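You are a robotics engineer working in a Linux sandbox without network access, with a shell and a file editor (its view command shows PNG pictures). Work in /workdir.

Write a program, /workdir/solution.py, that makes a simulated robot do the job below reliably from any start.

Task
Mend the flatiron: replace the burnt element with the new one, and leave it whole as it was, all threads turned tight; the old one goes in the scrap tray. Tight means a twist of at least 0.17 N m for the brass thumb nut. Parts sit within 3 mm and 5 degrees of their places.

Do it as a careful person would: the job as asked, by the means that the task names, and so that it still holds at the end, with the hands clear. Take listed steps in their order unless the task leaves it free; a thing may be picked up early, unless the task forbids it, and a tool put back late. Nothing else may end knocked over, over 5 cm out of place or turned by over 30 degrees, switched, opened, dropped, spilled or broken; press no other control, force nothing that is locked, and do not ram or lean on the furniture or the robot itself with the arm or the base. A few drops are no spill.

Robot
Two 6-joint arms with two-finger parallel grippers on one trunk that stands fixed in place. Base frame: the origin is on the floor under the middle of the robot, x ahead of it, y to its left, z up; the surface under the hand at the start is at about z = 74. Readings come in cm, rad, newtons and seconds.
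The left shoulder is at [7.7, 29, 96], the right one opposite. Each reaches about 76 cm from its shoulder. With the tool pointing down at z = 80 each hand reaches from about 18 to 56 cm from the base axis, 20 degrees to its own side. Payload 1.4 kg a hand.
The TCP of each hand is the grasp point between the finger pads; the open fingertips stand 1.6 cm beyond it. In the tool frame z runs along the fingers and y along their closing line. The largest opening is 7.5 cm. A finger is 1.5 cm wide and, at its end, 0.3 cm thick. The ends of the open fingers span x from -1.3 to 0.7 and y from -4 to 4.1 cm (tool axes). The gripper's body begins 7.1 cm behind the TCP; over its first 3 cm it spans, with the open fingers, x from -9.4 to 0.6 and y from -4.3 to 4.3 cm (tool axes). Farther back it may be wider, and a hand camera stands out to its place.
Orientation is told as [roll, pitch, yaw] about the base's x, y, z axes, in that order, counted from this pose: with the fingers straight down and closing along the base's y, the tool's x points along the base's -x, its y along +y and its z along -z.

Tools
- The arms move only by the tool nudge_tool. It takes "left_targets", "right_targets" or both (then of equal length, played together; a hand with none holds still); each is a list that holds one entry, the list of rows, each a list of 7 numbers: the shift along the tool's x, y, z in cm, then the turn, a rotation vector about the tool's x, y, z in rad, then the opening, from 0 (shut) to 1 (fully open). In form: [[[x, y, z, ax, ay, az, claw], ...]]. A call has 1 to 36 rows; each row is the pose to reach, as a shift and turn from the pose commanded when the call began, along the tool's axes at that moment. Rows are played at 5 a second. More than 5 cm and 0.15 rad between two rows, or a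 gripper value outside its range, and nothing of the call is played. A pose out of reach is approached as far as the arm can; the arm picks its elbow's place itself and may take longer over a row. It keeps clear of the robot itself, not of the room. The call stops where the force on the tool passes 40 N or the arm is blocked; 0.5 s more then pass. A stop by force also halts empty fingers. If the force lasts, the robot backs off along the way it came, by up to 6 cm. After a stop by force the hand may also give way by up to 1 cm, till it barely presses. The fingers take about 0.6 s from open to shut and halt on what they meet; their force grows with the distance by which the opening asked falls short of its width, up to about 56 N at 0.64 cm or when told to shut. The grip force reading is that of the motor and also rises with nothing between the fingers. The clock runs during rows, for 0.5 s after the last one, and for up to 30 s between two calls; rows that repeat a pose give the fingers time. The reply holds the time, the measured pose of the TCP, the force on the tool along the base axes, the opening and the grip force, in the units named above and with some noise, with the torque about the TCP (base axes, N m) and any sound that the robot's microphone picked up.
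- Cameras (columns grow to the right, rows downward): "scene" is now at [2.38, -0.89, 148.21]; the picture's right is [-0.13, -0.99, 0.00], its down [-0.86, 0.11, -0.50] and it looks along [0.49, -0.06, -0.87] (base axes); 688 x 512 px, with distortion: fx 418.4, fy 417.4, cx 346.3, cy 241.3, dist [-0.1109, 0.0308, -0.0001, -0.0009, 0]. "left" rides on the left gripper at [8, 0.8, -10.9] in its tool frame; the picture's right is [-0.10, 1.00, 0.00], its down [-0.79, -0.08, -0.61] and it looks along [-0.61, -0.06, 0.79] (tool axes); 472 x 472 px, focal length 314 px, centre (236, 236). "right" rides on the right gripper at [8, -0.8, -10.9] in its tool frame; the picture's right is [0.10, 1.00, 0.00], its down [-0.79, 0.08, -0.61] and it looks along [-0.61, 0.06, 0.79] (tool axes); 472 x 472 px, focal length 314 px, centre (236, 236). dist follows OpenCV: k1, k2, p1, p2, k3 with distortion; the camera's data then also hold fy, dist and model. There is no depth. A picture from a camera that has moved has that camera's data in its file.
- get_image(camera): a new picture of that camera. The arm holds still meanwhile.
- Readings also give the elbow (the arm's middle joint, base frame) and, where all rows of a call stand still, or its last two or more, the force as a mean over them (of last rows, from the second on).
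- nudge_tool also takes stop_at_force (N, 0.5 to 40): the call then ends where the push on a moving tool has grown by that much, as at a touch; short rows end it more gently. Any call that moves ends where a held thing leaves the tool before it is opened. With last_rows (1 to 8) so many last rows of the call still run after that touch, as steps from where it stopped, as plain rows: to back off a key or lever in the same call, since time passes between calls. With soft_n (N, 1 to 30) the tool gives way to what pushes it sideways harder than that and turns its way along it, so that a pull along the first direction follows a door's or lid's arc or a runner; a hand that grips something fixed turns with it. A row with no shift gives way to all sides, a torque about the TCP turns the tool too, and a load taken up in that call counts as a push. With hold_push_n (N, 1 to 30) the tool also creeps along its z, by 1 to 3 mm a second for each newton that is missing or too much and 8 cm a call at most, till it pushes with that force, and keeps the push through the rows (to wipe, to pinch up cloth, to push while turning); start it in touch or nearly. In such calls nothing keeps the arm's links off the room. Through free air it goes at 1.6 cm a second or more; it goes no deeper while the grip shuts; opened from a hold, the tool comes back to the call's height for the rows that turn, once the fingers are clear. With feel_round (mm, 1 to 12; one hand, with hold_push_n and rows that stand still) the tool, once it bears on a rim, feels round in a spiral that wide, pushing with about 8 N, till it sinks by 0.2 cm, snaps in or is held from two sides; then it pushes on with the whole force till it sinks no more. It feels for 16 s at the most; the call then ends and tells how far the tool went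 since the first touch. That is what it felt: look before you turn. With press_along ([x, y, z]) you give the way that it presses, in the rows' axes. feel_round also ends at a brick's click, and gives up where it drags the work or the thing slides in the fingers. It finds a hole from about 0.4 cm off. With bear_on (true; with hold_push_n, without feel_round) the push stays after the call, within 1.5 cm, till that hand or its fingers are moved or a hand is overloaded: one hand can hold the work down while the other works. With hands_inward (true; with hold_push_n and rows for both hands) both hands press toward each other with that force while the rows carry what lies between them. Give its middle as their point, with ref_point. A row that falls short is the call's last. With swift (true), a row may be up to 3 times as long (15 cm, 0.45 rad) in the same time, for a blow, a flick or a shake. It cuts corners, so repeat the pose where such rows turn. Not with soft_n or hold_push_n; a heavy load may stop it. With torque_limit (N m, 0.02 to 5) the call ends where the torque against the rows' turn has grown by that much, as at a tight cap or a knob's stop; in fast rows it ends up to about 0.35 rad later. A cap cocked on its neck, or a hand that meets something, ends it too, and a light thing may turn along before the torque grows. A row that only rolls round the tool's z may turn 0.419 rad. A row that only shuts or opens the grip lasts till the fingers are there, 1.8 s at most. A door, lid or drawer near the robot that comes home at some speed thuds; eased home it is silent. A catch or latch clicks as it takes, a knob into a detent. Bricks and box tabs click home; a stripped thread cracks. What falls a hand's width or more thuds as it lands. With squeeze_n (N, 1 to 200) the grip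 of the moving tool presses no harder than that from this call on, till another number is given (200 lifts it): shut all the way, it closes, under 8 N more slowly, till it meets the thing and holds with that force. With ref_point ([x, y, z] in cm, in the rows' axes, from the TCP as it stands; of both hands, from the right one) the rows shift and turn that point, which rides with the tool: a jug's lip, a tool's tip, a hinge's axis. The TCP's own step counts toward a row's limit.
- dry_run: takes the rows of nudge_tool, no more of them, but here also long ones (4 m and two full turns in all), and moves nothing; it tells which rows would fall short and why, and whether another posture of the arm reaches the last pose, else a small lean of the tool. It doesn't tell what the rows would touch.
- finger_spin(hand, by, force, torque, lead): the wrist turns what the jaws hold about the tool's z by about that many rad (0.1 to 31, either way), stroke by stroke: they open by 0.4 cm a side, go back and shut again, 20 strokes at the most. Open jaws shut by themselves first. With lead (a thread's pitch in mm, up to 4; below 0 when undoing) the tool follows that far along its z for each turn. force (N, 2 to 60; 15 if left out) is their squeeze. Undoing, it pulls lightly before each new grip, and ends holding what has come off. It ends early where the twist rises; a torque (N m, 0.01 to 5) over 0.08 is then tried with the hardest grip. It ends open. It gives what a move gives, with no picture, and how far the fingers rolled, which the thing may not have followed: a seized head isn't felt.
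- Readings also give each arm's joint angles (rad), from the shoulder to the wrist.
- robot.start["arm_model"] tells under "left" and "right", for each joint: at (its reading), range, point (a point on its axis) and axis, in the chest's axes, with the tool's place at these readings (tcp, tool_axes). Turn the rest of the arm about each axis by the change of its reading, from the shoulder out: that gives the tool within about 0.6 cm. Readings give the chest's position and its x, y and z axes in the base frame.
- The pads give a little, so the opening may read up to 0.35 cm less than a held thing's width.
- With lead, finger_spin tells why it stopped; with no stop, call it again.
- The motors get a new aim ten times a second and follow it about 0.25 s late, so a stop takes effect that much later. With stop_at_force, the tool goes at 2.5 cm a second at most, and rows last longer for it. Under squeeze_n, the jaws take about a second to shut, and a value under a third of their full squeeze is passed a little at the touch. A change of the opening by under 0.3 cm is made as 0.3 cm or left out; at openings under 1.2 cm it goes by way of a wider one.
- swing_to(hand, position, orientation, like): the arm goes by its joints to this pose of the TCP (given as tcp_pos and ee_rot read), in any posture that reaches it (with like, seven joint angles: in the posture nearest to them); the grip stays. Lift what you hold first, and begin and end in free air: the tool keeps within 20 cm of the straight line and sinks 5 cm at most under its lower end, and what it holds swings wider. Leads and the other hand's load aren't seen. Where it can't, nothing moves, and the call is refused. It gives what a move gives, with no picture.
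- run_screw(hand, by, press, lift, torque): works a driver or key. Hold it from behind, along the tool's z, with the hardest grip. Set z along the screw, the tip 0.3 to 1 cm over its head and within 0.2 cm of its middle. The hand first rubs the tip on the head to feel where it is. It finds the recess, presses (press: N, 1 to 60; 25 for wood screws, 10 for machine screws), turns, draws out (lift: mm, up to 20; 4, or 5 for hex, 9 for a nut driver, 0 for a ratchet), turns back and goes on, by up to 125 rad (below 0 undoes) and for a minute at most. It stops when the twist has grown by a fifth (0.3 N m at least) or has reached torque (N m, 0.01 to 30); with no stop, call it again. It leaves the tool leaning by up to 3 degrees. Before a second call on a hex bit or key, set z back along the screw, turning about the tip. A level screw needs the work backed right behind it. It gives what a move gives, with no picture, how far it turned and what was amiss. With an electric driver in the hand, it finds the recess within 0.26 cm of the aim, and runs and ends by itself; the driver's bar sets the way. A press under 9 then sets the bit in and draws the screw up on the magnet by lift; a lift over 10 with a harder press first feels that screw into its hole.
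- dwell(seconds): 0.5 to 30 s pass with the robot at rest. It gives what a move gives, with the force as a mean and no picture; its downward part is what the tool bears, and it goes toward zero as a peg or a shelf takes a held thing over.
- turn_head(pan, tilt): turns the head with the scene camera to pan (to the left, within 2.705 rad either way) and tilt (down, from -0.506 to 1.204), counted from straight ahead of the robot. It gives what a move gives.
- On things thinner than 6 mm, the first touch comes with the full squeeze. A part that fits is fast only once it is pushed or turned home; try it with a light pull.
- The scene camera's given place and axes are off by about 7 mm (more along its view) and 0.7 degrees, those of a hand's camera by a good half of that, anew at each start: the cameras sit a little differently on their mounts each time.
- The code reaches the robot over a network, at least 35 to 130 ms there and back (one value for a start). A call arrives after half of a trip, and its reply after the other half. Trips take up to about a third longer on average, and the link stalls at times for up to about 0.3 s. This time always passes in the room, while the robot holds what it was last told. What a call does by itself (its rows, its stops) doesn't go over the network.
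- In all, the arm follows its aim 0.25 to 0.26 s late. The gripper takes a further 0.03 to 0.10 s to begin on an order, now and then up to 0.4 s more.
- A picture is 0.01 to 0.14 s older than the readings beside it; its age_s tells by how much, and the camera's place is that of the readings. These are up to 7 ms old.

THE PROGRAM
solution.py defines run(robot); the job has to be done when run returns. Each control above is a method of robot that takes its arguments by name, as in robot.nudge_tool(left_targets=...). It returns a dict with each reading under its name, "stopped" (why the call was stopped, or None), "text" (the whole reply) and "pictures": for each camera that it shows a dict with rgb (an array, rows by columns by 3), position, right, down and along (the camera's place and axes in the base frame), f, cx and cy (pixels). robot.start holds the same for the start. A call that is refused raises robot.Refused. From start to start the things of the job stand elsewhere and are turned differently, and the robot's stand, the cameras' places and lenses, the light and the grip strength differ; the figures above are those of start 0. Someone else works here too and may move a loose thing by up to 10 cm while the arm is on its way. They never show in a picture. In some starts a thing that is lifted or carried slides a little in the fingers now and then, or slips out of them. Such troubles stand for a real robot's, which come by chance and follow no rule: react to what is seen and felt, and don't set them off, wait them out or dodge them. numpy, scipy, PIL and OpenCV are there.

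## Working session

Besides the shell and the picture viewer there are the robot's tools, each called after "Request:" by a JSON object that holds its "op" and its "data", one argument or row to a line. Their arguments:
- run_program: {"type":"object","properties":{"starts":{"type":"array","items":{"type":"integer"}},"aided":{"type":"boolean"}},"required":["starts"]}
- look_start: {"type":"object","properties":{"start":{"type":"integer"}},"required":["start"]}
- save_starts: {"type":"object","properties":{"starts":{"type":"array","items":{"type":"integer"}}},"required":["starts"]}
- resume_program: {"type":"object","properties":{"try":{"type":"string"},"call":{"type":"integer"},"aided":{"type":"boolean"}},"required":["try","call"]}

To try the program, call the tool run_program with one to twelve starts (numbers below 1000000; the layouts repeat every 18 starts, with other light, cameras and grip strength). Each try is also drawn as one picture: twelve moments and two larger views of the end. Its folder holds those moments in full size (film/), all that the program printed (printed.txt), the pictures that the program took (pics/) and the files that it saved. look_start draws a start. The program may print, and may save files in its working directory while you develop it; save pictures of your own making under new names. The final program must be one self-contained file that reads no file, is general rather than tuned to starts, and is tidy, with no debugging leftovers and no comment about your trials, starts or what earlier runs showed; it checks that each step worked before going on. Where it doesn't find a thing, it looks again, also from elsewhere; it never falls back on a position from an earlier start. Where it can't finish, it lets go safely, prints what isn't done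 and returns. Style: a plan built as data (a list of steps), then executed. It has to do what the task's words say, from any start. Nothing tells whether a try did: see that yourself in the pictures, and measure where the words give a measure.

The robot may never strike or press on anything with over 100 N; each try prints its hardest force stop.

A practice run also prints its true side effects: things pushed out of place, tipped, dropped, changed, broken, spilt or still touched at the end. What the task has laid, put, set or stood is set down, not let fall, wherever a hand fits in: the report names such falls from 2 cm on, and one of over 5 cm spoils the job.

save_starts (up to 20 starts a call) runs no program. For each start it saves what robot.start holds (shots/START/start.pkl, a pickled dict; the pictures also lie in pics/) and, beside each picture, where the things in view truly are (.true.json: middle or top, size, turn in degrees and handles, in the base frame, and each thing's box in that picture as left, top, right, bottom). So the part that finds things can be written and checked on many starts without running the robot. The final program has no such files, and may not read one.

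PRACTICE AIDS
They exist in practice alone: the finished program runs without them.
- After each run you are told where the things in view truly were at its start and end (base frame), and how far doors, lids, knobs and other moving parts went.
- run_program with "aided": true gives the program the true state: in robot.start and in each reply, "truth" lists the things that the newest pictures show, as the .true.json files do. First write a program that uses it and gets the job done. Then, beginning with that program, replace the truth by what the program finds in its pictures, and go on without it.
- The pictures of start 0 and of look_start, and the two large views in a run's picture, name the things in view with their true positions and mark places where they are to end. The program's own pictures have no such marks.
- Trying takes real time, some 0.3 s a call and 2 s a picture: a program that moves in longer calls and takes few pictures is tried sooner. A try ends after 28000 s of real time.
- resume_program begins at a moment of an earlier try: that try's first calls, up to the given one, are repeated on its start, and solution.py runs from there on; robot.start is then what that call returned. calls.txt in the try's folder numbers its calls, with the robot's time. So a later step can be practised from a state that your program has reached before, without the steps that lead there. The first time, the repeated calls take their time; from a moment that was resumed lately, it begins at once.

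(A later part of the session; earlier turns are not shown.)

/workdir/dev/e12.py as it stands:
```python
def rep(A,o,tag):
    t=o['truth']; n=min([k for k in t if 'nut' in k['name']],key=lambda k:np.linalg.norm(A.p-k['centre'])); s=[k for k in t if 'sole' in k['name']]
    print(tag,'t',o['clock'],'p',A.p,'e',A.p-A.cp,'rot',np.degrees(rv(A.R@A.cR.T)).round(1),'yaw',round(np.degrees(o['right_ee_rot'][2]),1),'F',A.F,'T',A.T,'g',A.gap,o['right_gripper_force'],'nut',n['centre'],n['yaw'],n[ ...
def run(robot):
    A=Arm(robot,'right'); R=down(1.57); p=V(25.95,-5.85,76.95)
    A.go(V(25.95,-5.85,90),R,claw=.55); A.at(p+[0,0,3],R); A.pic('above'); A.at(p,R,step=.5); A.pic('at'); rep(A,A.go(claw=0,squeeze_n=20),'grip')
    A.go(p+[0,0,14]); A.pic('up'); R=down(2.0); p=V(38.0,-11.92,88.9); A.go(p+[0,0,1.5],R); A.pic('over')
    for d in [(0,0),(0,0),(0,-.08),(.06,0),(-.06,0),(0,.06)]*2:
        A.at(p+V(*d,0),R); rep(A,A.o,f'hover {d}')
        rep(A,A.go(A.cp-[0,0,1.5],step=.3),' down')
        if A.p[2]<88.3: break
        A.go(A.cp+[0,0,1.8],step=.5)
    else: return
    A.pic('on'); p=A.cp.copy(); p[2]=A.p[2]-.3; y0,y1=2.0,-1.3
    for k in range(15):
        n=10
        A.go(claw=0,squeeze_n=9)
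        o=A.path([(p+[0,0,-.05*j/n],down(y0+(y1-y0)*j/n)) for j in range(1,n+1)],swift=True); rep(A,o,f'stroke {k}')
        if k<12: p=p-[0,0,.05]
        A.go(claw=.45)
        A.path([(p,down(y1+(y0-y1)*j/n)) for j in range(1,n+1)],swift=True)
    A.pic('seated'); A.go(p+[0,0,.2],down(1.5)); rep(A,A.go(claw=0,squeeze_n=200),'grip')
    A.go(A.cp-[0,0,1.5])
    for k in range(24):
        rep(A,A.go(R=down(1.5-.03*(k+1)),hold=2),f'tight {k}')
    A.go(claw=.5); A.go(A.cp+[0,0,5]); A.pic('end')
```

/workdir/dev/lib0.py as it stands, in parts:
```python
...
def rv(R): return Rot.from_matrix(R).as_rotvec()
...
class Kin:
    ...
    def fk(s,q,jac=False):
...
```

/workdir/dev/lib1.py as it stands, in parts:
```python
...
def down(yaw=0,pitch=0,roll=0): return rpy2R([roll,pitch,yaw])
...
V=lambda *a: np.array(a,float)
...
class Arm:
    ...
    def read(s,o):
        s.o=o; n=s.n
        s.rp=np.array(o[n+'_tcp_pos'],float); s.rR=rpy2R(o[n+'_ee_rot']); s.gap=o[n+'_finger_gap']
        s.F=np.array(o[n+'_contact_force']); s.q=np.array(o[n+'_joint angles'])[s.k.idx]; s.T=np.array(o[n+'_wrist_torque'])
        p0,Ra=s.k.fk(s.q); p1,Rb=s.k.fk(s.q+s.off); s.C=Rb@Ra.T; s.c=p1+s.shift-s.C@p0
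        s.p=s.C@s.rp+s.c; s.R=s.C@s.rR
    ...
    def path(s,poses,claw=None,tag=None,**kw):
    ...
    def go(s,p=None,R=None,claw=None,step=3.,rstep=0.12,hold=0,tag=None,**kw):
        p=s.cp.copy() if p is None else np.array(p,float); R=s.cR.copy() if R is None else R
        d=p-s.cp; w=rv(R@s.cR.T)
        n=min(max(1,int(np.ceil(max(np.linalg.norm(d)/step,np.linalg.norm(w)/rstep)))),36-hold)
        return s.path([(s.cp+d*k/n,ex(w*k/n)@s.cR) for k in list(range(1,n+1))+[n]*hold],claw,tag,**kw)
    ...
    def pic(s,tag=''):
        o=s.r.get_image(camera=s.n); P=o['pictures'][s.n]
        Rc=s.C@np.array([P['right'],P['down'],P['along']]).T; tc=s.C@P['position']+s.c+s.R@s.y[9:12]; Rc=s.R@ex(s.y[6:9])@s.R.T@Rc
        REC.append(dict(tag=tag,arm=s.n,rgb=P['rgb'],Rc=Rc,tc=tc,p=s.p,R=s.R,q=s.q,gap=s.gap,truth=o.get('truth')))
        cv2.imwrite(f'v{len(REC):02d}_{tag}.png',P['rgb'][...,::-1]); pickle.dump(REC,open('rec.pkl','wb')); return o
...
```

Request:
{"op": "resume_program", "data": {
  "try": "007_start0",
  "call": 168,
  "aided": true
}}

```text
start 0: the program crashed; ended at 350 s after 42 calls; force stops 0; side effects: none; picture: runs/014_start0/film.png
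truly, at the start (base frame, cm): soleplate middle [40.8, -5.1, 80.9], turned -92.0 degrees; new element middle [43.9, -39.2, 76.6], turned -91.0 degrees; chrome cover middle [40.8, -5.1, 78.0], turned -92.0 degrees; red heat knob middle [40.8, -4.1, 80.9], turned -92.0 degrees; black iron handle middle [40.8, -3.9, 82.9], turned -92.0 degrees; brass thumb nut middle [40.9, 0.6, 86.3], turned -92.0 degrees; brass thumb nut middle [40.7, -8.8, 86.3], turned -92.0 degrees; scrap top [43.5, 20.1, 75.3], turned -91.0 degrees; iron repair board middle [34.2, -8.8, 74.8], turned -91.0 degrees; scrap tray middle [43.5, 20.1, 76.3], turned -91.0 degrees; iron leaflet middle [59.9, -9.1, 87.3], turned -91.0 degrees
truly, at the end (base frame, cm): soleplate middle [38.5, -17.6, 80.9], turned -79.0 degrees; new element middle [43.9, -39.2, 76.6], turned -91.0 degrees; chrome cover middle [38.5, -17.6, 78.0], turned -79.0 degrees; red heat knob middle [38.4, -16.7, 80.9], turned -79.0 degrees; black iron handle middle [38.3, -16.4, 82.9], turned -79.0 degrees; brass thumb nut middle [37.5, -12.1, 86.7], turned 171.0 degrees; brass thumb nut middle [26.3, -11.3, 75.7], turned -15.0 degrees; scrap top [43.5, 20.1, 75.3], turned -91.0 degrees; iron repair board middle [34.2, -8.8, 74.8], turned -91.0 degrees; iron leaflet middle [59.9, -9.1, 87.3], turned -91.0 degrees; scrap tray middle [43.5, 20.1, 76.3], turned -91.0 degrees
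 [ 0.03 -0.02 -0.02] g 2.38 16.6 nut [37.8, -11.6, 87.7] 11.0 1 sole [([37.7, -17.2, 80.9], -92.0)] 
hover (0, 0) t 320.0 p [ 38.   -11.94  88.92] e [ 0.   -0.02  0.02] rot [ 0.2  0.1 -0.1] yaw 112.8 F [ 0.   0.2 -0.3] T [-0.07  0.    0.04] g 2.39 16.2 nut [37.7, -11.6, 88.0] 11.0 1 sole [([37.7, -17.2, 80.9], -92.0)] 
 down t 321.6 p [ 38.13 -11.95  87.75] e [ 0.13 -0.03  0.35] rot [ 0.  -0.2 -0.1] yaw 112.8 F [-0.3  0.   2.2] T [-0.01  0.09  0.01] g 2.39 16.7 nut [37.9, -11.6, 86.9] 11.0 0 sole [([37.7, -17.2, 80.9], -92.0)] 
stroke 0 t 325.8 p [ 38.11 -11.72  87.73] e [0.11 0.2  0.33] rot [0.5 0.1 0.4] yaw -75.7 F [-1.6 -0.7  1.7] T [-0.02 -0.05  0.02] g 2.39 12.2 nut [37.9, -11.6, 86.8] -179.0 0 sole [([37.7, -17.2, 80.9], -92.0)] 
stroke 1 t 334.1 p [ 38.08 -11.79  87.15] e [ 0.08  0.13 -0.2 ] rot [0.1 0.3 0.8] yaw -75.3 F [ 0.   1.4 -0.8] T [ 0.03 -0.08  0.05] g 2.4 10.1 nut [37.9, -11.6, 86.8] 1.0 0 sole [([37.7, -17.2, 80.9], -92.0)] 
stroke 2 t 342.4 p [ 38.03 -11.72  87.18] e [ 0.03  0.2  -0.12] rot [0.3 0.  0.5] yaw -75.6 F [-0.1  1.1  0.4] T [-0.11  0.1   0.02] g 2.4 9.6 nut [37.9, -11.6, 86.7] -179.0 0 sole [([37.7, -17.2, 80.9], -92.0)] 
None r t 348.8 88 p [ 37.82 -11.92  87.2 ] err [-0.18 -0.   -0.04] [  0.3  -0.3 141.9] F [ 0.1  0.4 -0.2] T [0.06 0.09 0.02] gap 2.4 gf 6.7 ['stopped in row 3 (right hand): the held thing left the tool; the commanded pose is now the measured one']
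stroke 3 t 348.8 p [ 37.82 -11.92  87.2 ] e [0. 0. 0.] rot [0. 0. 0.] yaw 65.7 F [ 0.1  0.4 -0.2] T [0.06 0.09 0.02] g 2.4 6.7 nut [37.5, -12.1, 86.7] 171.0 0 sole [([38.5, -17.6, 80.9], -79.0)] ['stopped in row 3 (right hand): the held thing left the tool; the commanded pose is now the measured one']
Traceback (most recent call last):
  File "solution.py", line 126, in run
    A.path([(p,down(y1+(y0-y1)*j/n)) for j in range(1,n+1)],swift=True)
    ~~~~~~^^^^^^^^^^^^^^^^^^^^^^^^^^^^^^^^^^^^^^^^^^^^^^^^^^^^^^^^^^^^^
  File "solution.py", line 73, in path
    o=s.r.nudge_tool(**{s.n+'_targets':[rows]},**kw)
Refused: row 1 steps farther than a row can; nothing moved
```

```bash
cd /workdir; grep -n " 32[0-7]\." runs/014_start0/calls.txt; python - <<'E'
s=open('dev/e12.py').read()
s=s[:s.index('def run')]+'''def run(robot):
    A=Arm(robot,'right'); p=V(38.02,-11.85,87.8); y0,y1=2.0,-1.3; n=10
    for k in range(13):
        A.go(claw=.45)
        A.path([(p,down(y1+(y0-y1)*j/n)) for j in range(1,n+1)],swift=True)
        A.go(claw=0,squeeze_n=9)
        o=A.path([(p,down(y0+(y1-y0)*j/n)) for j in range(1,n+1)],swift=True); rep(A,o,f'stroke {k}')
        if o['stopped']: break
    A.go(claw=.45)
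    A.pic('seated'); A.go(p,down(1.5)); rep(A,A.go(claw=0,squeeze_n=200),'grip')
    A.go(A.cp-[0,0,1.5])
    for k in range(24):
        rep(A,A.go(R=down(1.5-.03*(k+1)),hold=2),f'tight {k}')
    A.go(A.cp+[0,0,1.5]);A.go(claw=.5); A.go(A.cp+[0,0,5]); A.pic('end')
'''
open('dev/e13.py','w').write(s)
E
cat dev/lib1.py dev/e13.py > solution.py
```

```text
192:192 320.0 s nudge_tool
193:193 321.6 s nudge_tool
194:194 321.6 s get_image
195:195 323.0 s nudge_tool
196:196 325.8 s nudge_tool
197:197 326.8 s nudge_tool
```

Request:
{"op": "resume_program", "data": {
  "try": "014_start0",
  "call": 196,
  "aided": true
}}

```text
start 0: the program ran to its end; ended at 474 s after 85 calls; force stops 0; side effects: none; picture: runs/015_start0/film.png
truly, at the start (base frame, cm): soleplate middle [40.8, -5.1, 80.9], turned -92.0 degrees; new element middle [43.9, -39.2, 76.6], turned -91.0 degrees; chrome cover middle [40.8, -5.1, 78.0], turned -92.0 degrees; red heat knob middle [40.8, -4.1, 80.9], turned -92.0 degrees; black iron handle middle [40.8, -3.9, 82.9], turned -92.0 degrees; brass thumb nut middle [40.9, 0.6, 86.3], turned -92.0 degrees; brass thumb nut middle [40.7, -8.8, 86.3], turned -92.0 degrees; scrap top [43.5, 20.1, 75.3], turned -91.0 degrees; iron repair board middle [34.2, -8.8, 74.8], turned -91.0 degrees; scrap tray middle [43.5, 20.1, 76.3], turned -91.0 degrees; iron leaflet middle [59.9, -9.1, 87.3], turned -91.0 degrees
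truly, at the end (base frame, cm): soleplate middle [37.4, -17.4, 80.9], turned -94.0 degrees; new element middle [43.9, -39.2, 76.6], turned -91.0 degrees; chrome cover middle [37.4, -17.3, 78.0], turned -94.0 degrees; red heat knob middle [37.5, -16.4, 80.9], turned -94.0 degrees; black iron handle middle [37.5, -16.2, 82.9], turned -94.0 degrees; brass thumb nut middle [37.8, -11.7, 86.3], turned -26.0 degrees; brass thumb nut middle [26.3, -11.3, 75.7], turned -15.0 degrees; scrap top [43.5, 20.1, 75.3], turned -91.0 degrees; iron repair board middle [34.2, -8.8, 74.8], turned -91.0 degrees; iron leaflet middle [59.9, -9.1, 87.3], turned -91.0 degrees; scrap tray middle [43.5, 20.1, 76.3], turned -91.0 degrees
4 -0.47  0.86] rot [-0.4  0.1  2.4] yaw 64.3 F [ 0.7 -0.2  8.2] T [0.2  0.31 0.29] g 2.33 55.8 nut [37.7, -11.6, 86.3] -9.0 0 sole [([37.6, -17.2, 80.9], -91.0)] 
tight 13 t 458.5 p [ 37.56 -12.32  87.17] e [-0.46 -0.47  0.87] rot [-0.5 -0.1  2.4] yaw 62.6 F [ 0.7 -1.3  5.4] T [0.07 0.24 0.35] g 2.33 56.3 nut [37.7, -11.6, 86.3] -10.0 0 sole [([37.6, -17.2, 80.9], -91.0)] 
tight 14 t 459.7 p [ 37.56 -12.31  87.16] e [-0.46 -0.46  0.86] rot [-0.6  0.2  2.5] yaw 61.0 F [0.5 0.  7.7] T [0.09 0.28 0.3 ] g 2.33 56.1 nut [37.7, -11.6, 86.3] -12.0 0 sole [([37.6, -17.2, 80.9], -91.0)] 
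tight 15 t 460.9 p [ 37.52 -12.3   87.15] e [-0.5  -0.45  0.85] rot [-0.4  0.3  2.7] yaw 59.5 F [ 0.  -0.1  5.7] T [0.1  0.29 0.31] g 2.33 56.2 nut [37.7, -11.6, 86.3] -13.0 0 sole [([37.5, -17.2, 80.9], -91.0)] 
tight 16 t 462.0 p [ 37.52 -12.3   87.15] e [-0.5  -0.45  0.85] rot [-0.4  0.3  2.7] yaw 57.7 F [0.3 0.1 5.6] T [0.08 0.27 0.37] g 2.33 56.0 nut [37.7, -11.6, 86.3] -15.0 0 sole [([37.5, -17.2, 80.9], -91.0)] 
tight 17 t 463.2 p [ 37.51 -12.29  87.15] e [-0.51 -0.44  0.85] rot [-0.6  0.4  3.1] yaw 56.4 F [-0.4 -0.2  6.2] T [0.05 0.21 0.42] g 2.33 56.3 nut [37.7, -11.6, 86.3] -16.0 0 sole [([37.5, -17.2, 80.9], -91.0)] 
tight 18 t 464.4 p [ 37.49 -12.29  87.15] e [-0.53 -0.44  0.85] rot [-0.6  0.4  3.2] yaw 54.8 F [ 0.1 -1.7  5.6] T [0.08 0.32 0.44] g 2.33 55.9 nut [37.7, -11.6, 86.3] -17.0 0 sole [([37.5, -17.2, 80.9], -92.0)] 
tight 19 t 465.7 p [ 37.48 -12.29  87.15] e [-0.54 -0.44  0.85] rot [-0.5  0.4  3.4] yaw 53.3 F [-0.1 -0.7  4.9] T [0.05 0.22 0.49] g 2.33 56.5 nut [37.7, -11.6, 86.3] -18.0 0 sole [([37.5, -17.2, 80.9], -92.0)] 
tight 20 t 466.9 p [ 37.47 -12.28  87.15] e [-0.55 -0.43  0.85] rot [-0.4  0.4  3.1] yaw 51.3 F [ 0.7 -0.7  6.7] T [-0.04  0.17  0.48] g 2.34 56.2 nut [37.7, -11.6, 86.3] -20.0 0 sole [([37.5, -17.2, 80.9], -92.0)] 
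tight 21 t 468.1 p [ 37.47 -12.26  87.15] e [-0.55 -0.41  0.85] rot [-0.5  0.6  3.3] yaw 49.8 F [ 0.5 -0.1  7.7] T [0.09 0.26 0.43] g 2.34 56.1 nut [37.7, -11.6, 86.3] -21.0 0 sole [([37.5, -17.2, 80.9], -92.0)] 
tight 22 t 469.3 p [ 37.46 -12.27  87.14] e [-0.56 -0.42  0.84] rot [-0.5  0.4  3.2] yaw 48.0 F [1.1 0.1 8. ] T [0.09 0.25 0.45] g 2.34 56.1 nut [37.7, -11.6, 86.3] -23.0 0 sole [([37.4, -17.2, 80.9], -92.0)] 
tight 23 t 470.5 p [ 37.46 -12.27  87.14] e [-0.56 -0.42  0.84] rot [-0.6  0.6  3.5] yaw 46.5 F [-1.2 -0.3  5. ] T [0.06 0.15 0.43] g 2.34 55.6 nut [37.7, -11.6, 86.3] -24.0 0 sole [([37.4, -17.2, 80.9], -93.0)]
```

```bash
cd /workdir; sed -e 's/sole.*), *\]/ /' runs/015_start0/printed.txt | cut -c1-215 | head -28
```

```text
stroke 0 t 334.1 p [ 38.03 -11.69  87.23] e [ 0.01  0.16 -0.57] rot [ 0.2 -0.1  0.2] yaw -75.9 F [-0.5  1.9 -0.1] T [-0.05  0.01 -0.01] g 2.4 9.7 nut [37.9, -11.6, 86.8] 0.0 0 sole [([37.7, -17.2, 80.9], -92.0)] 
stroke 1 t 342.5 p [ 37.93 -11.53  87.27] e [-0.09  0.32 -0.53] rot [0.3 0.2 0.2] yaw -75.9 F [0.5 2.5 0.6] T [-0.01 -0.04  0.  ] g 2.4 9.7 nut [37.8, -11.6, 86.7] -180.0 0 sole [([37.7, -17.2, 80.9], -91.0)] 
stroke 2 t 350.8 p [ 37.91 -11.5   87.16] e [-0.11  0.35 -0.64] rot [0.4 0.1 0.3] yaw -75.8 F [-1.   2.3 -2. ] T [-0.03  0.05  0.07] g 2.4 9.9 nut [37.8, -11.6, 86.7] 0.0 0 sole [([37.7, -17.2, 80.9], -91.0)] 
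stroke 3 t 359.4 p [ 37.91 -11.64  87.28] e [-0.11  0.21 -0.52] rot [0.5 0.4 0.3] yaw -75.8 F [-0.3  1.5 -0.4] T [ 0.   -0.07  0.05] g 2.4 10.0 nut [37.8, -11.6, 86.6] -180.0 0 sole [([37.7, -17.2, 80.9], -91.0)] 
stroke 4 t 367.6 p [ 37.88 -11.57  87.26] e [-0.14  0.28 -0.54] rot [0.6 0.4 0.5] yaw -75.6 F [-0.2  1.8  0.3] T [-0.02 -0.05  0.03] g 2.4 9.6 nut [37.7, -11.6, 86.6] 0.0 0 sole [([37.6, -17.2, 80.9], -91.0)] 
stroke 5 t 375.9 p [ 37.84 -11.6   87.2 ] e [-0.18  0.25 -0.6 ] rot [0.5 0.5 0.5] yaw -75.6 F [0.7 1.  0.5] T [-0.02 -0.01  0.04] g 2.4 9.4 nut [37.7, -11.6, 86.5] -180.0 0 sole [([37.6, -17.2, 80.9], -91.0)] 
stroke 6 t 383.7 p [ 37.83 -11.57  87.22] e [-0.19  0.28 -0.58] rot [0.3 0.3 0.3] yaw -75.8 F [ 0.9  1.8 -0.1] T [-0.11  0.05  0.04] g 2.4 11.4 nut [37.7, -11.6, 86.5] 0.0 0 sole [([37.6, -17.2, 80.9], -91.0)] 
stroke 7 t 392.0 p [ 37.75 -11.4   87.22] e [-0.27  0.45 -0.58] rot [0.9 0.2 0.3] yaw -75.8 F [-0.4  2.7  0.1] T [-0.02 -0.01  0.06] g 2.4 9.5 nut [37.7, -11.6, 86.4] -180.0 0 sole [([37.6, -17.2, 80.9], -91.0)] 
stroke 8 t 400.4 p [ 37.75 -11.41  87.2 ] e [-0.27  0.44 -0.6 ] rot [0.8 0.4 0.4] yaw -75.7 F [-0.2  1.5 -0.2] T [0.05 0.03 0.04] g 2.41 9.9 nut [37.7, -11.6, 86.4] 0.0 0 sole [([37.6, -17.2, 80.9], -91.0)] 
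stroke 9 t 408.8 p [ 37.73 -11.41  87.25] e [-0.29  0.44 -0.55] rot [0.9 0.5 0.3] yaw -75.8 F [ 1.9  2.7 -0.9] T [-0.07  0.09  0.05] g 2.4 9.3 nut [37.7, -11.6, 86.3] 180.0 0 sole [([37.6, -17.2, 80.9], -91.0)] 
stroke 10 t 417.1 p [ 37.7  -11.38  87.23] e [-0.32  0.47 -0.57] rot [0.9 0.7 1. ] yaw -75.1 F [0.8 2.2 0.9] T [-0.02 -0.01  0.19] g 2.46 11.8 nut [37.6, -11.6, 86.3] 10.0 0 sole [([37.6, -17.2, 80.9], -91.0)] 
stroke 11 t 425.4 p [ 37.88 -11.9   87.29] e [-0.14 -0.05 -0.51] rot [-0.1  0.3  0.3] yaw -75.8 F [-0.7 -0.2  1.9] T [-0.02  0.02  0.08] g 2.41 6.3 nut [37.6, -11.6, 86.3] -2.0 0 sole [([37.6, -17.2, 80.9], -91.0)] 
stroke 12 t 433.5 p [ 37.82 -11.88  87.27] e [-0.2  -0.03 -0.53] rot [-0.3  0.4  0.1] yaw -76.1 F [-0.3  0.  -0.2] T [ 0.02 -0.01  0.06] g 2.41 7.0 nut [37.6, -11.6, 86.3] -2.0 0 sole [([37.5, -17.2, 80.9], -91.0)] 
grip t 440.8 p [ 37.67 -12.18  87.25] e [-0.35 -0.33 -0.55] rot [-0.1  0.7 -1.1] yaw 83.2 F [ 0.4 -0.5 -0.6] T [ 0.01  0.1  -0.03] g 2.38 56.0 nut [37.7, -11.6, 86.3] -2.0 0 sole [([37.6, -17.2, 80.9], -91.0)] 
tight 0 t 442.8 p [ 37.71 -12.22  87.16] e [-0.31 -0.37  0.86] rot [-0.1  0.7  0.4] yaw 82.9 F [1.3 0.9 6.4] T [0.03 0.36 0.1 ] g 2.38 56.3 nut [37.7, -11.6, 86.3] -2.0 0 sole [([37.6, -17.2, 80.9], -91.0)] 
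tight 1 t 444.0 p [ 37.7  -12.21  87.16] e [-0.32 -0.36  0.86] rot [-0.2  0.5  1. ] yaw 81.8 F [ 0.9 -0.3  7.8] T [0.06 0.31 0.17] g 2.38 56.2 nut [37.7, -11.6, 86.3] -3.0 0 sole [([37.6, -17.2, 80.9], -91.0)] 
tight 2 t 445.2 p [ 37.73 -12.26  87.15] e [-0.29 -0.41  0.85] rot [-0.2  0.3  1.4] yaw 80.5 F [-0.3 -0.3  6.1] T [0.04 0.27 0.2 ] g 2.38 56.2 nut [37.7, -11.6, 86.3] -3.0 0 sole [([37.6, -17.2, 80.9], -91.0)] 
tight 3 t 446.4 p [ 37.7  -12.26  87.15] e [-0.32 -0.41  0.85] rot [-0.3 -0.   1. ] yaw 78.4 F [ 0.3 -0.4  5.9] T [0.   0.26 0.13] g 2.38 55.7 nut [37.7, -11.6, 86.3] -3.0 0 sole [([37.6, -17.2, 80.9], -91.0)] 
tight 4 t 447.6 p [ 37.68 -12.26  87.13] e [-0.34 -0.41  0.83] rot [-0.4  0.   0.8] yaw 76.4 F [-0.3 -0.9  5.4] T [-0.03  0.16  0.12] g 2.35 56.4 nut [37.7, -11.6, 86.3] -3.0 0 sole [([37.6, -17.2, 80.9], -91.0)] 
tight 5 t 448.8 p [ 37.67 -12.3   87.15] e [-0.35 -0.45  0.85] rot [-0.3  0.1  0.6] yaw 74.6 F [ 0.1 -1.   5.8] T [0.   0.28 0.11] g 2.34 55.6 nut [37.7, -11.6, 86.3] -3.0 0 sole [([37.6, -17.2, 80.9], -91.0)] 
tight 6 t 450.0 p [ 37.64 -12.29  87.14] e [-0.38 -0.44  0.84] rot [-0.5 -0.   1.2] yaw 73.4 F [ 0.  -0.8  5.4] T [0.12 0.3  0.18] g 2.33 55.8 nut [37.7, -11.6, 86.3] -3.0 0 sole [([37.6, -17.2, 80.9], -91.0)] 
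tight 7 t 451.2 p [ 37.64 -12.31  87.14] e [-0.38 -0.46  0.84] rot [-0.5  0.2  1.4] yaw 72.0 F [ 0.3 -0.4  8.5] T [0.02 0.3  0.22] g 2.33 55.7 nut [37.7, -11.6, 86.3] -3.0 0 sole [([37.6, -17.2, 80.9], -91.0)] 
tight 8 t 452.4 p [ 37.63 -12.33  87.14] e [-0.39 -0.48  0.84] rot [-0.5  0.2  2. ] yaw 70.8 F [ 0.5 -0.7  6. ] T [0.02 0.28 0.21] g 2.33 55.4 nut [37.7, -11.6, 86.3] -4.0 0 sole [([37.6, -17.2, 80.9], -91.0)] 
tight 9 t 453.6 p [ 37.62 -12.34  87.17] e [-0.4  -0.49  0.87] rot [-0.5 -0.   2.2] yaw 69.3 F [ 0.1 -0.5  6.8] T [0.08 0.28 0.26] g 2.33 56.0 nut [37.7, -11.6, 86.3] -5.0 0 sole [([37.6, -17.2, 80.9], -91.0)] 
tight 10 t 454.8 p [ 37.61 -12.33  87.17] e [-0.41 -0.48  0.87] rot [-0.5  0.1  2.1] yaw 67.4 F [ 0.9 -1.2  6.3] T [0.2  0.46 0.32] g 2.33 56.4 nut [37.7, -11.6, 86.3] -6.0 0 sole [([37.6, -17.2, 80.9], -91.0)] 
tight 11 t 456.1 p [ 37.59 -12.33  87.16] e [-0.43 -0.48  0.86] rot [-0.4  0.1  2.5] yaw 66.1 F [ 0.6 -0.8  6.8] T [0.09 0.25 0.31] g 2.33 55.9 nut [37.7, -11.6, 86.3] -7.0 0 sole [([37.6, -17.2, 80.9], -91.0)] 
tight 12 t 457.3 p [ 37.58 -12.32  87.16] e [-0.44 -0.47  0.86] rot [-0.4  0.1  2.4] yaw 64.3 F [ 0.7 -0.2  8.2] T [0.2  0.31 0.29] g 2.33 55.8 nut [37.7, -11.6, 86.3] -9.0 0 sole [([37.6, -17.2, 80.9], -91.0)] 
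tight 13 t 458.5 p [ 37.56 -12.32  87.17] e [-0.46 -0.47  0.87] rot [-0.5 -0.1  2.4] yaw 62.6 F [ 0.7 -1.3  5.4] T [0.07 0.24 0.35] g 2.33 56.3 nut [37.7, -11.6, 86.3] -10.0 0 sole [([37.6, -17.2, 80.9], -91.0)] 
```

```bash
cd /workdir
python - <<'E'
import cv2,numpy as np,pickle
ims=[]
for s in (0,5,14):
    d=pickle.load(open(f'shots/{s}/start.pkl','rb'))
    ims.append(np.hstack([d['pictures'][n]['rgb'] for n in('left','right')]))
a=cv2.resize(ims[0],None,fx=1.7,fy=1.7)
a=(255*(a/255.)**.6).astype(np.uint8)
cv2.imwrite('view/m.png',a[...,::-1])
r=pickle.load(open('runs/008_start0/rec.pkl','rb'))
im=r[11]['rgb']; b=cv2.resize(im[170:260,150:330],None,fx=8,fy=8,interpolation=cv2.INTER_CUBIC)
cv2.imwrite('view/m2.png',(255*(b/255.)**.5).astype(np.uint8)[...,::-1])
print(d['pictures']['left'].keys(), d['pictures']['scene'].keys(), d.keys())
E
```

```text
dict_keys(['position', 'right', 'down', 'along', 'f', 'cx', 'cy', 'age_s', 'rgb']) dict_keys(['position', 'right', 'down', 'along', 'f', 'cx', 'cy', 'fy', 'dist', 'model', 'age_s', 'rgb']) dict_keys(['stopped', 'text', 'clock', 'left_tcp_pos', 'left_ee_rot', 'left_contact_force', 'left_wrist_torque', 'left_finger_gap', 'left_gripper_force', 'left_joint angles', 'left_elbow', 'right_tcp_pos', 'right_ee_rot', 'right_contact_force', 'right_wrist_torque', 'right_finger_gap', 'right_gripper_force', 'right_joint angles', 'right_elbow', 'chest position', 'chest axes', 'head pan, tilt', 'pictures', 'arm_model'])
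```

View /workdir/view/m.png

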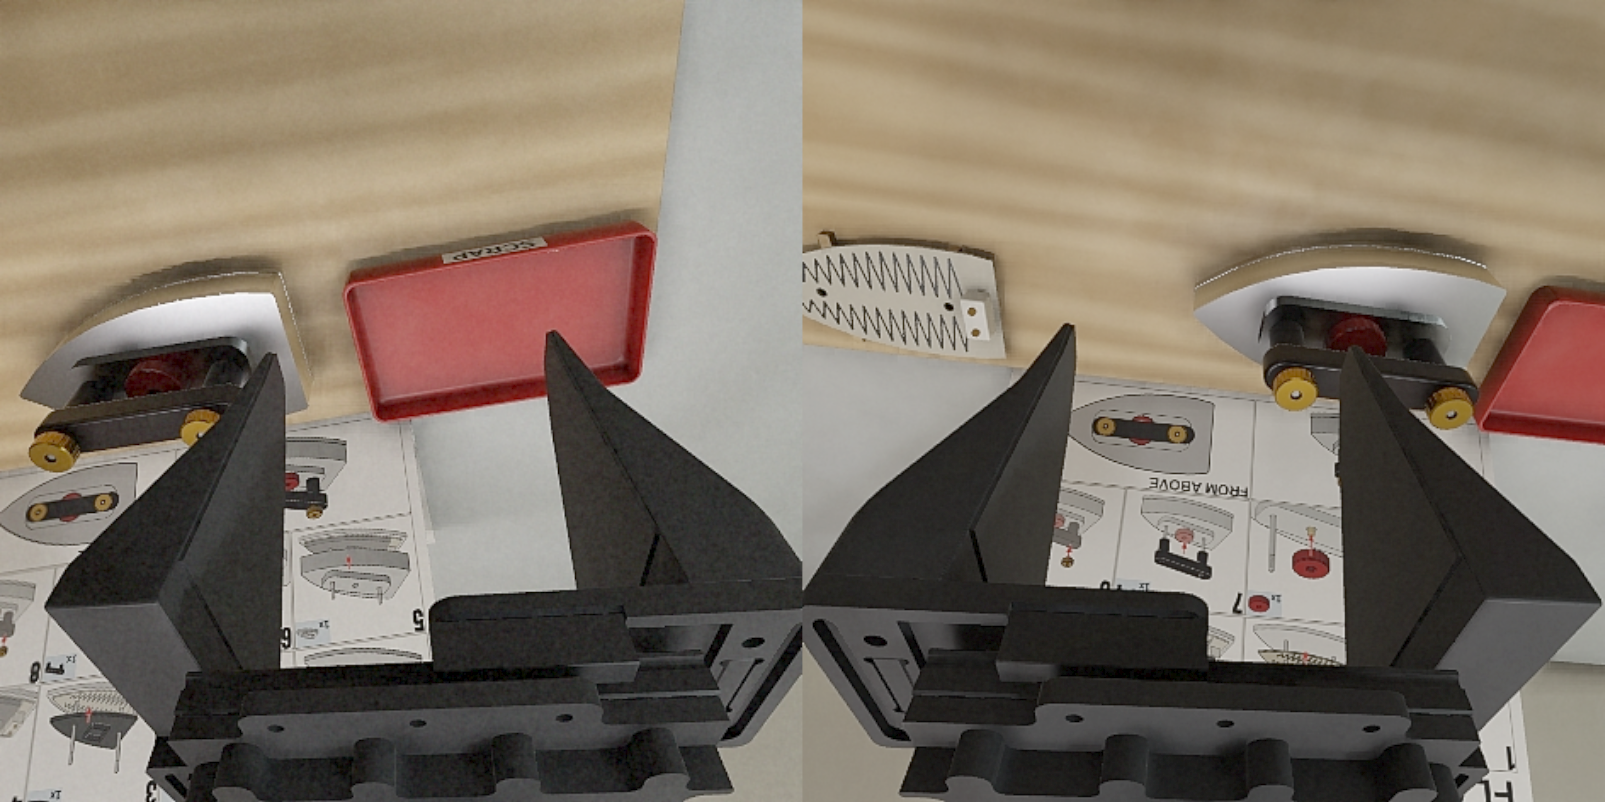

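View /workdir/view/m2.png

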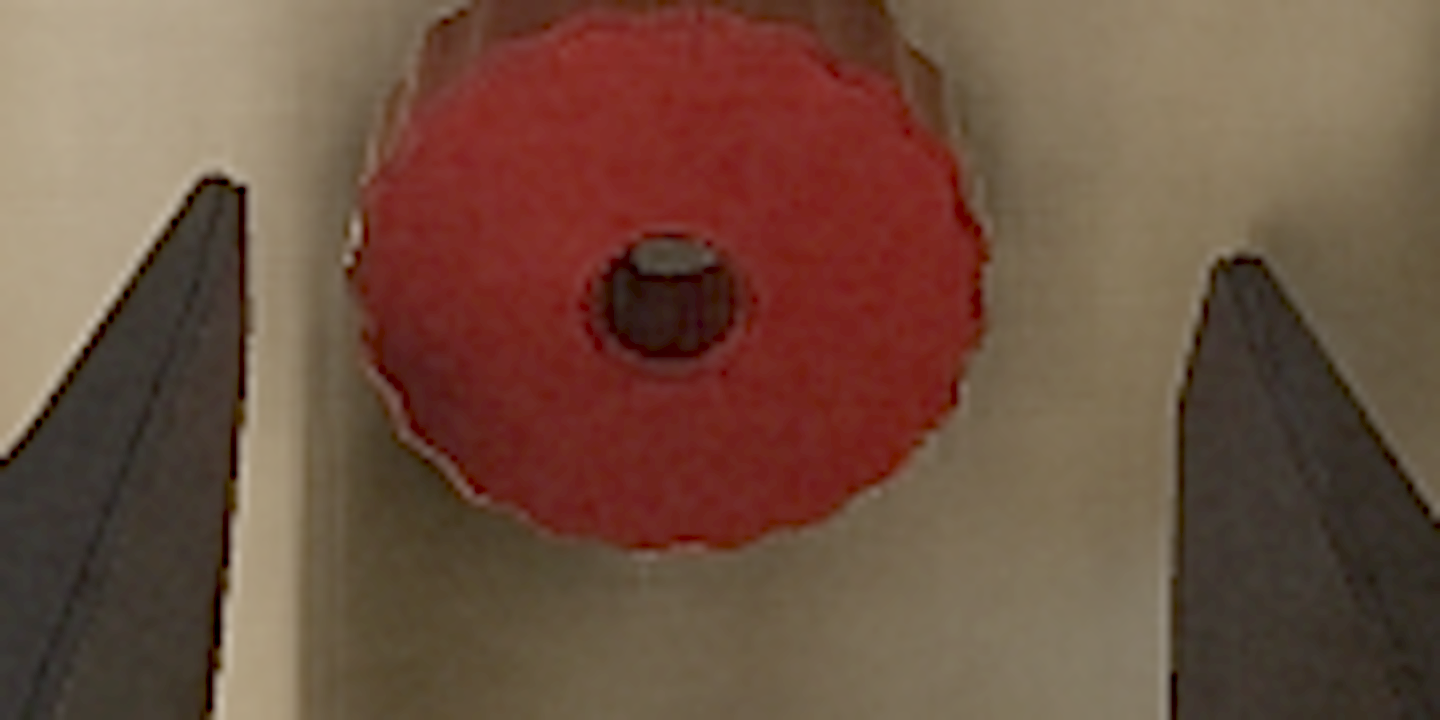

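```bash
cd /workdir; cat dev/e4.py | head -50; cat dev/sfm.py; cat dev/ba3.py
```

```text
def run(robot):
    L=Arm(robot,'left'); A=Arm(robot,'right'); K=Kin(robot.start,'right')
    import builtins
    A.log=lambda tag='':None
    def show(tag,p0,R0_):
        _,_,J=K.fk(A.q[K.idx],True)
        dq=np.linalg.solve(J,np.r_[A.p-A.cp,rv(A.R@A.cR.T)])
        print(tag,'t',A.o['clock'],'e',(A.p-p0).round(2),np.degrees(rv(A.R@R0_.T)).round(2),'cmd',(A.cp-p0).round(2),'dq',np.degrees(dq).round(2),'F',A.F,'tau',(J.T@np.r_[A.F/100,A.T]).round(2),A.o['stopped'] or '')
    A.cR=down()
    R=down(-0.8); p=np.array([33,-24,82.])
    A.go(p,R,claw=0); show('arr',p,R)
    for k in range(2): A.go(hold=3); show('hold',p,R)
    A.read(robot.dwell(seconds=3)); show('dwell',p,R)
    for trial in range(3):
        for k in range(5):
            A.go(A.cp+(p-A.p),R@A.R.T@A.cR); show('corr',p,R)
        p=p+[[1,0,0],[0,-.3,0],[0,0,-1]][trial]; A.go(p,R); show('move',p,R)
    for k in range(6): A.go(A.cp+[0.05,0,0]); show('x+',p,R)
    for k in range(8): A.go(A.cp-[0.05,0,0]); show('x-',p,R)
    p[2]=78; A.go(p,R,step=.5); show('slow',p,R)
    for k in range(9): A.go(A.cp-[0,0,.4]); show('z-',p,R)
    A.read(robot.dwell(seconds=3)); show('dwell',p,R)
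    A.go(p,R,step=.5); show('up',p,R)
    o=A.go(p-[0,0,4],R,step=.3,stop_at_force=3); show('touch',p,R)
    A.go(A.cp+[0,0,3]); show('up3',p,R)
import sys,pickle,cv2,numpy as np
sys.path.insert(0,'dev')
from lib0 import *
import scipy.sparse as sp, scipy.sparse.linalg as spl
def camof(p): 
    return Rot.from_matrix(np.array([p['right'],p['down'],p['along']]).T).as_matrix(),np.array(p['position'],float)
def sfm(rec):
    N=len(rec); masks={}
    for a in ('left','right'):
        ims=[r['pic']['rgb'].max(2) for r in rec if r['arm']==a]
        if not ims: continue
        m=np.percentile(ims,75,axis=0)<62
        masks[a]=(~(cv2.dilate(m.astype(np.uint8),np.ones((15,15),np.uint8))>0)).astype(np.uint8)
    sift=cv2.SIFT_create(contrastThreshold=0.02,enable_precise_upscale=True)
    F=[]
    for r in rec:
        k,d=sift.detectAndCompute(cv2.cvtColor(r['pic']['rgb'],cv2.COLOR_RGB2GRAY),masks[r['arm']])
        keep=[i for i,x in enumerate(k) if x.size<14]
        F.append(((np.array([k[i].pt for i in keep])+0.5-236)/r['pic']['f'],d[keep]))
    C=[camof(r['pic']) for r in rec]
    par={}
    def find(x):
        while par.setdefault(x,x)!=x: par[x]=par[par[x]]; x=par[x]
        return x
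    bf=cv2.BFMatcher()
    for i in range(N):
        for j in range(i):
            m=[a for a,b in bf.knnMatch(F[i][1],F[j][1],k=2) if a.distance<0.65*b.distance]
            if len(m)<15: continue
            a=np.array([F[i][0][x.queryIdx] for x in m]); b=np.array([F[j][0][x.trainIdx] for x in m])
            E,inl=cv2.findEssentialMat(a,b,np.eye(3),cv2.RANSAC,0.99,0.8/314)
            if E is None or inl.sum()<12: continue
            for x,ok in zip(m,inl.ravel()):
                if ok: par[find((i,x.queryIdx))]=find((j,x.trainIdx))
    tr={}
    for x in list(par): tr.setdefault(find(x),[]).append(x)
    ci=[];pi=[];uv=[];X=[]
    for t in tr.values():
        t=list({(i,tuple(F[i][0][k].round(4))):(i,k) for i,k in t}.values())
        if len(t)<4 or len({i for i,k in t})<len(t): continue
        A=np.zeros((3,3));b=np.zeros(3)
        for i,k in t:
            d=C[i][0]@np.r_[F[i][0][k],1]; d/=np.linalg.norm(d); M=np.eye(3)-np.outer(d,d); A+=M;b+=M@C[i][1]
        if np.linalg.eigvalsh(A)[0]<0.02: continue
        x=np.linalg.solve(A,b)
        if min((C[i][0].T@(x-C[i][1]))[2] for i,k in t)<5: continue
        for i,k in t: ci.append(i);pi.append(len(X));uv.append(F[i][0][k])
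        X.append(x)
    ci=np.array(ci);pi=np.array(pi);uv=np.array(uv);X=np.array(X)
    Rs=np.array([c[0] for c in C]);ts=np.array([c[1] for c in C]);R00=Rs.copy();t00=ts.copy()
    for it in range(40):
        d=X[pi]-ts[ci]; x=np.einsum('nji,nj->ni',Rs[ci],d); e=(x[:,:2]/x[:,2:]-uv)*314
        s=max(0.6,15*0.8**it); w=1/np.sqrt(1+(e**2).sum(1)/s**2)/0.4
        Jp=np.zeros((len(ci),2,3)); Jp[:,0,0]=Jp[:,1,1]=1/x[:,2]; Jp[:,:,2]=-x[:,:2]/x[:,2:]**2
        JX=314*np.einsum('nab,ncb->nac',Jp,Rs[ci])*w[:,None,None]
        Jw=np.cross(JX,d[:,None,:])
        vals=np.concatenate([Jw,-JX,JX],2); cols=np.concatenate([6*ci[:,None]+np.arange(6),6*N+3*pi[:,None]+np.arange(3)],1)
        J=sp.csr_matrix((vals.ravel(),(np.repeat(np.arange(2*len(ci)),9),np.repeat(cols,2,0).ravel())),shape=(2*len(ci),6*N+3*len(X)))
        pw=np.r_[np.tile([1/.1**2]*3+[1/3**2]*3,N),np.full(3*len(X),1e-4)]
        pe=np.r_[np.hstack([Rot.from_matrix(Rs@R00.transpose(0,2,1)).as_rotvec(),ts-t00]).ravel(),np.zeros(3*len(X))]
        dx=-spl.spsolve((J.T@J+sp.diags(pw)).tocsc(),J.T@(e*w[:,None]).ravel()+pw*pe)
        c=dx[:6*N].reshape(N,6); Rs=Rot.from_rotvec(c[:,:3]).as_matrix()@Rs; ts=ts+c[:,3:]; X=X+dx[6*N:].reshape(-1,3)
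    en=np.linalg.norm(e,axis=1)
    print('pts',len(X),'obs',len(ci),'med',np.median(en))
    return Rs,ts,X,np.bincount(ci[en<1],minlength=N)
if __name__=='__main__':
    start,rec=pickle.load(open(sys.argv[1]+'/rec.pkl','rb'))
    out=sfm(rec); print(out[3]); pickle.dump(out,open('dev/sfm_'+sys.argv[1].split('/')[-1]+'.pkl','wb'))
import sys,pickle,numpy as np
sys.path.insert(0,'dev')
from sfm import *
from scipy.optimize import least_squares
run=sys.argv[1]; SAG=float(sys.argv[2])
start,rec=pickle.load(open('runs/'+run+'/rec.pkl','rb')); obs=pickle.load(open('dev/obs_'+run+'.pkl','rb'))
K={n:Kin(start,n) for n in ('left','right')}
nuts=np.array([t['centre'] for t in start['truth'] if 'nut' in t['name']])+[0,0,.8]
def chain(k,q):
    R=np.eye(3); t=np.zeros(3); P=[];A=[]
    E=Rot.from_rotvec(k.ax*(q-k.at)[:,None]).as_matrix()
    for i in range(6):
        P.append(R@k.pt[i]+t); A.append(R@k.ax[i]); t=t+R@(k.pt[i]-E[i]@k.pt[i]); R=R@E[i]
    return np.array(P),np.array(A),R@k.tcp+t,R@k.R
def tau(k,q):
    P,A,p,R=chain(k,q)
    ms=[(1,1.4,(P[1]+P[2])/2),(2,1.0,(P[2]+P[3])/2),(3,0.45,(P[3]+P[4])/2),(4,0.4,P[5]),(5,0.7,p+R@[-4,0,-9])]
    return np.array([sum(m*9.81*np.cross((c-P[j])/100,[0,0,-1])@A[j] for l,m,c in ms if l>=j) for j in range(6)])
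prev={}
for r in rec:
    q=r['q'][K[r['arm']].idx]; r['q6']=q; r['tau']=tau(K[r['arm']],q); r['dir']=np.sign(q-prev.get(r['arm'],q)); prev[r['arm']]=q
use=[i for i,r in enumerate(rec) if obs[i] and r['tag']=='rand' and r['dir'].any()]

GEO=float(sys.argv[3]); FOC=float(sys.argv[4])
def nutholes(rgb):
    P=cv2.GaussianBlur(rgb.astype(np.float32),(0,0),.6)
    br=((P[...,0]-P[...,2])/(P[...,0]+P[...,2]+20)>0.22).astype(np.uint8)
    nl,lab,st,ce=cv2.connectedComponentsWithStats(1-br)
    return [ce[k] for k in range(1,nl) if 12<st[k,4]<220 and st[k,4]>0.65*st[k,2]*st[k,3] and st[k,2]>=st[k,3]-1]
def cam(r,y):
    k=K[r['arm']]; q=r['q6']; p0,R0_=k.fk(q); P,A,p,R=chain(k,q+y[:6]+y[12:18]*r['tau']-y[18:24]*r['dir'])
    p=p+y[24]*(P[2]-P[1])/26.4+y[25]*(P[3]-P[2])/25.2+y[26:29]; B=ex([y[29],y[30],0]); p=B@(p-P[0])+P[0]; R=B@R
    Rc,tc=camof(r['pic']); return R@ex(y[6:9])@R0_.T@Rc, p+R@(R0_.T@(tc-p0)+y[9:12])
def proj(Xw,Rm,tm,y):
    z=(Xw-tm)@Rm; n=z[:,:2]/z[:,2:]; return n*(1+y[34]*(n**2).sum(1)[:,None])*313.6*(1+y[31])+235.5+y[32:34]
s1=[.03]*3+[.05]*3+[.005]*3+[.25]*3+[SAG]*3+[SAG*4]*3+[.003]*6+[GEO]*5+[GEO/50]*2+[FOC,FOC*300,FOC*300,FOC*3]; n1=len(s1)
sig=np.tile(s1,2)
def Y(x,a): return x[9:9+n1] if a=='left' else x[9+n1:]
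old=pickle.load(open('dev/cal_'+run+'.pkl','rb')); NO={}
for i in use:
    r=rec[i]; y=np.r_[old[r['arm']],np.zeros(11)]; uv=proj(nuts,*cam(r,y),y); H=np.array(nutholes(r['pic']['rgb'])).reshape(-1,2)
    NO[i]=[(k,H[np.argmin(np.linalg.norm(H-uv[k],axis=1))]) for k in range(2) if len(H) and np.linalg.norm(H-uv[k],axis=1).min()<35]
def res(x,show=False):
    out=[];ne=[]; NX=nuts+x[-6:].reshape(2,3); x=x[:-6]
    for i in use:
        y=Y(x,rec[i]['arm']); Rm,tm=cam(rec[i],y); Xw,uv,_=obs[i]
        D=Xw-[56,-8,85]; D[:,1]+=x[7]*D[:,1]+x[8]*D[:,2]
        Xw=(1+x[6])*D@ex(x[:3]).T+[56,-8,85]+x[3:6]
        out.append((proj(Xw,Rm,tm,y)-uv).ravel()/np.sqrt(len(uv)/6)/0.2)
        for k,h in NO[i]:
            e=(proj(NX[k:k+1],Rm,tm,y)[0]-h)/.6; ne.append(e/np.sqrt(1+e@e/4)**.8)
    if show: print('rms',np.sqrt((np.concatenate(out)**2).sum()/len(use)/12)*0.2,'nuts',len(ne),np.median(np.abs(ne))*.6)
    return np.r_[np.concatenate(out+ne),x[9:]/sig]
x0=np.r_[np.zeros(9),old['left'],np.zeros(11),old['right'],np.zeros(11+6)]
s=least_squares(res,x0,x_scale='jac',max_nfev=25); x=s.x; sd=np.sqrt(np.diag(np.linalg.inv(s.jac.T@s.jac))); res(x,True)
print('nut err',x[-6:]); x=x[:-6]; sd=sd[:-6]
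np.set_printoptions(precision=2)
for a in K:
    y=Y(x,a); e=Y(sd,a)
    print(a,'off',np.degrees(y[:6]),'mount',np.degrees(y[6:9]),y[9:12],'\n sag',np.degrees(y[12:18]),'back',np.degrees(y[18:24]),'\n geo',y[24:29],np.degrees(y[29:31]),'+-',e[24:29],'f',y[31:35]*[100,1,1,100],'+-',e[31:35]*[100,1,1,100])
pickle.dump({a:Y(x,a) for a in K},open('dev/cal3_'+run+'.pkl','wb'))
```

```bash
cd /workdir; python - <<'E'
import sys,pickle,numpy as np
sys.path.insert(0,'dev')
from lib0 import *
np.set_printoptions(precision=3,suppress=True,linewidth=200)
for run in('004_start0','004_start2'):
    start,rec=pickle.load(open(f'runs/{run}/rec.pkl','rb'))
    print(rec[0].keys(),[ (r['tag'],r['arm'][0]) for r in rec][::6])
    K={n:Kin(start,n) for n in('left','right')}
    E=[];M=[]
    for r in rec:
        k=K[r['arm']]; p,R=k.fk(r['q'][k.idx]); E.append(np.r_[r['p']-p,np.degrees(rv(r['R']@R.T))])
        if r['arm']=='right':
            P=r['pic']; M.append(np.r_[r['R'].T@(P['position']-r['p']),(r['R'].T@np.array([P['right'],P['down'],P['along']]).T).T.ravel()])
    E=np.array(E); print(E.mean(0),E.std(0)); M=np.array(M); print(M.mean(0).round(4),M.std(0)); print({k:v for k,v in rec[0]['pic'].items() if k!='rgb'})
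for s in (0,1,2,3):
    d=pickle.load(open(f'shots/{s}/start.pkl','rb')); m=d['arm_model']['right']; P=np.array(m['point'])
    print(P[0],np.linalg.norm(np.diff(P,axis=0),axis=1),np.array(m['tool_axes'])@(np.array(m['tcp'])-P[6]),d['chest position'],d['chest axes'])
E
```

```text
dict_keys(['arm', 'p', 'R', 'q', 'gap', 'pic', 'truth', 'tag', 'cp', 'cR', 'F']) [('rand', 'r'), ('rand', 'r'), ('rand', 'r'), ('rand', 'r'), ('rand', 'r'), ('back', 'r'), ('backr', 'r'), ('rand', 'l'), ('rand', 'l'), ('rand', 'l'), ('rand', 'l')]
[ 0.001 -0.007 -0.006 -0.01   0.004 -0.009] [0.024 0.026 0.026 0.053 0.062 0.057]
[  8.057  -0.739 -10.98    0.097   0.995   0.     -0.786   0.077  -0.613  -0.61    0.059   0.79 ] [0.03  0.033 0.018 0.001 0.    0.001 0.    0.001 0.    0.001 0.001 0.   ]
{'position': array([ 25.63, -19.57,  99.73]), 'right': array([-0.032,  0.997, -0.069]), 'down': array([0.5  , 0.076, 0.862]), 'along': array([ 0.865, -0.006, -0.501]), 'f': 313.6, 'cx': 236.0, 'cy': 236.0, 'age_s': 0.082}
dict_keys(['arm', 'p', 'R', 'q', 'gap', 'pic', 'truth', 'tag', 'cp', 'cR', 'F']) [('rand', 'r'), ('rand', 'r'), ('rand', 'r'), ('rand', 'r'), ('rand', 'r'), ('back', 'r'), ('backr', 'r'), ('rand', 'l'), ('rand', 'l'), ('rand', 'l'), ('rand', 'l')]
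[ 0.     0.006 -0.     0.016  0.016 -0.012] [0.03  0.027 0.033 0.047 0.063 0.064]
[  8.052  -0.695 -10.993   0.097   0.995   0.001  -0.787   0.077  -0.612  -0.609   0.059   0.791] [0.049 0.03  0.027 0.001 0.    0.001 0.    0.001 0.001 0.001 0.001 0.   ]
{'position': array([ 25.52, -19.43,  99.59]), 'right': array([-0.031,  0.997, -0.073]), 'down': array([0.5  , 0.078, 0.862]), 'along': array([ 0.865, -0.009, -0.501]), 'f': 313.6, 'cx': 236.0, 'cy': 236.0, 'age_s': 0.043}
[  6.   -30.    -4.09] [ 4.553  0.    26.404 25.229  8.385  5.295] [ 4.396 -0.006 13.094] [-0.0, -0.01, 96.0] [[1.0, 0.0004, 0.0], [-0.0004, 1.0, 0.0], [0.0, 0.0, 1.0]]
[  6.   -30.    -4.09] [ 4.554  0.    26.394 25.226  8.38   5.3  ] [ 4.407  0.009 13.098] [0.01, -0.01, 95.98] [[1.0, 0.0, 0.0], [0.0, 1.0, 0.0], [0.0, 0.0, 1.0]]
[  6.   -30.    -4.09] [ 4.551  0.    26.396 25.231  8.389  5.291] [ 4.409 -0.001 13.107] [0.0, -0.01, 95.99] [[1.0, 0.0004, 0.0], [-0.0004, 1.0, 0.0], [0.0, 0.0, 1.0]]
[  6.   -30.    -4.09] [ 4.552  0.    26.398 25.219  8.396  5.292] [ 4.403  0.003 13.103] [0.01, -0.01, 96.0] [[1.0, 0.0, 0.0], [0.0, 1.0, 0.0], [0.0, 0.0, 1.0]]
```

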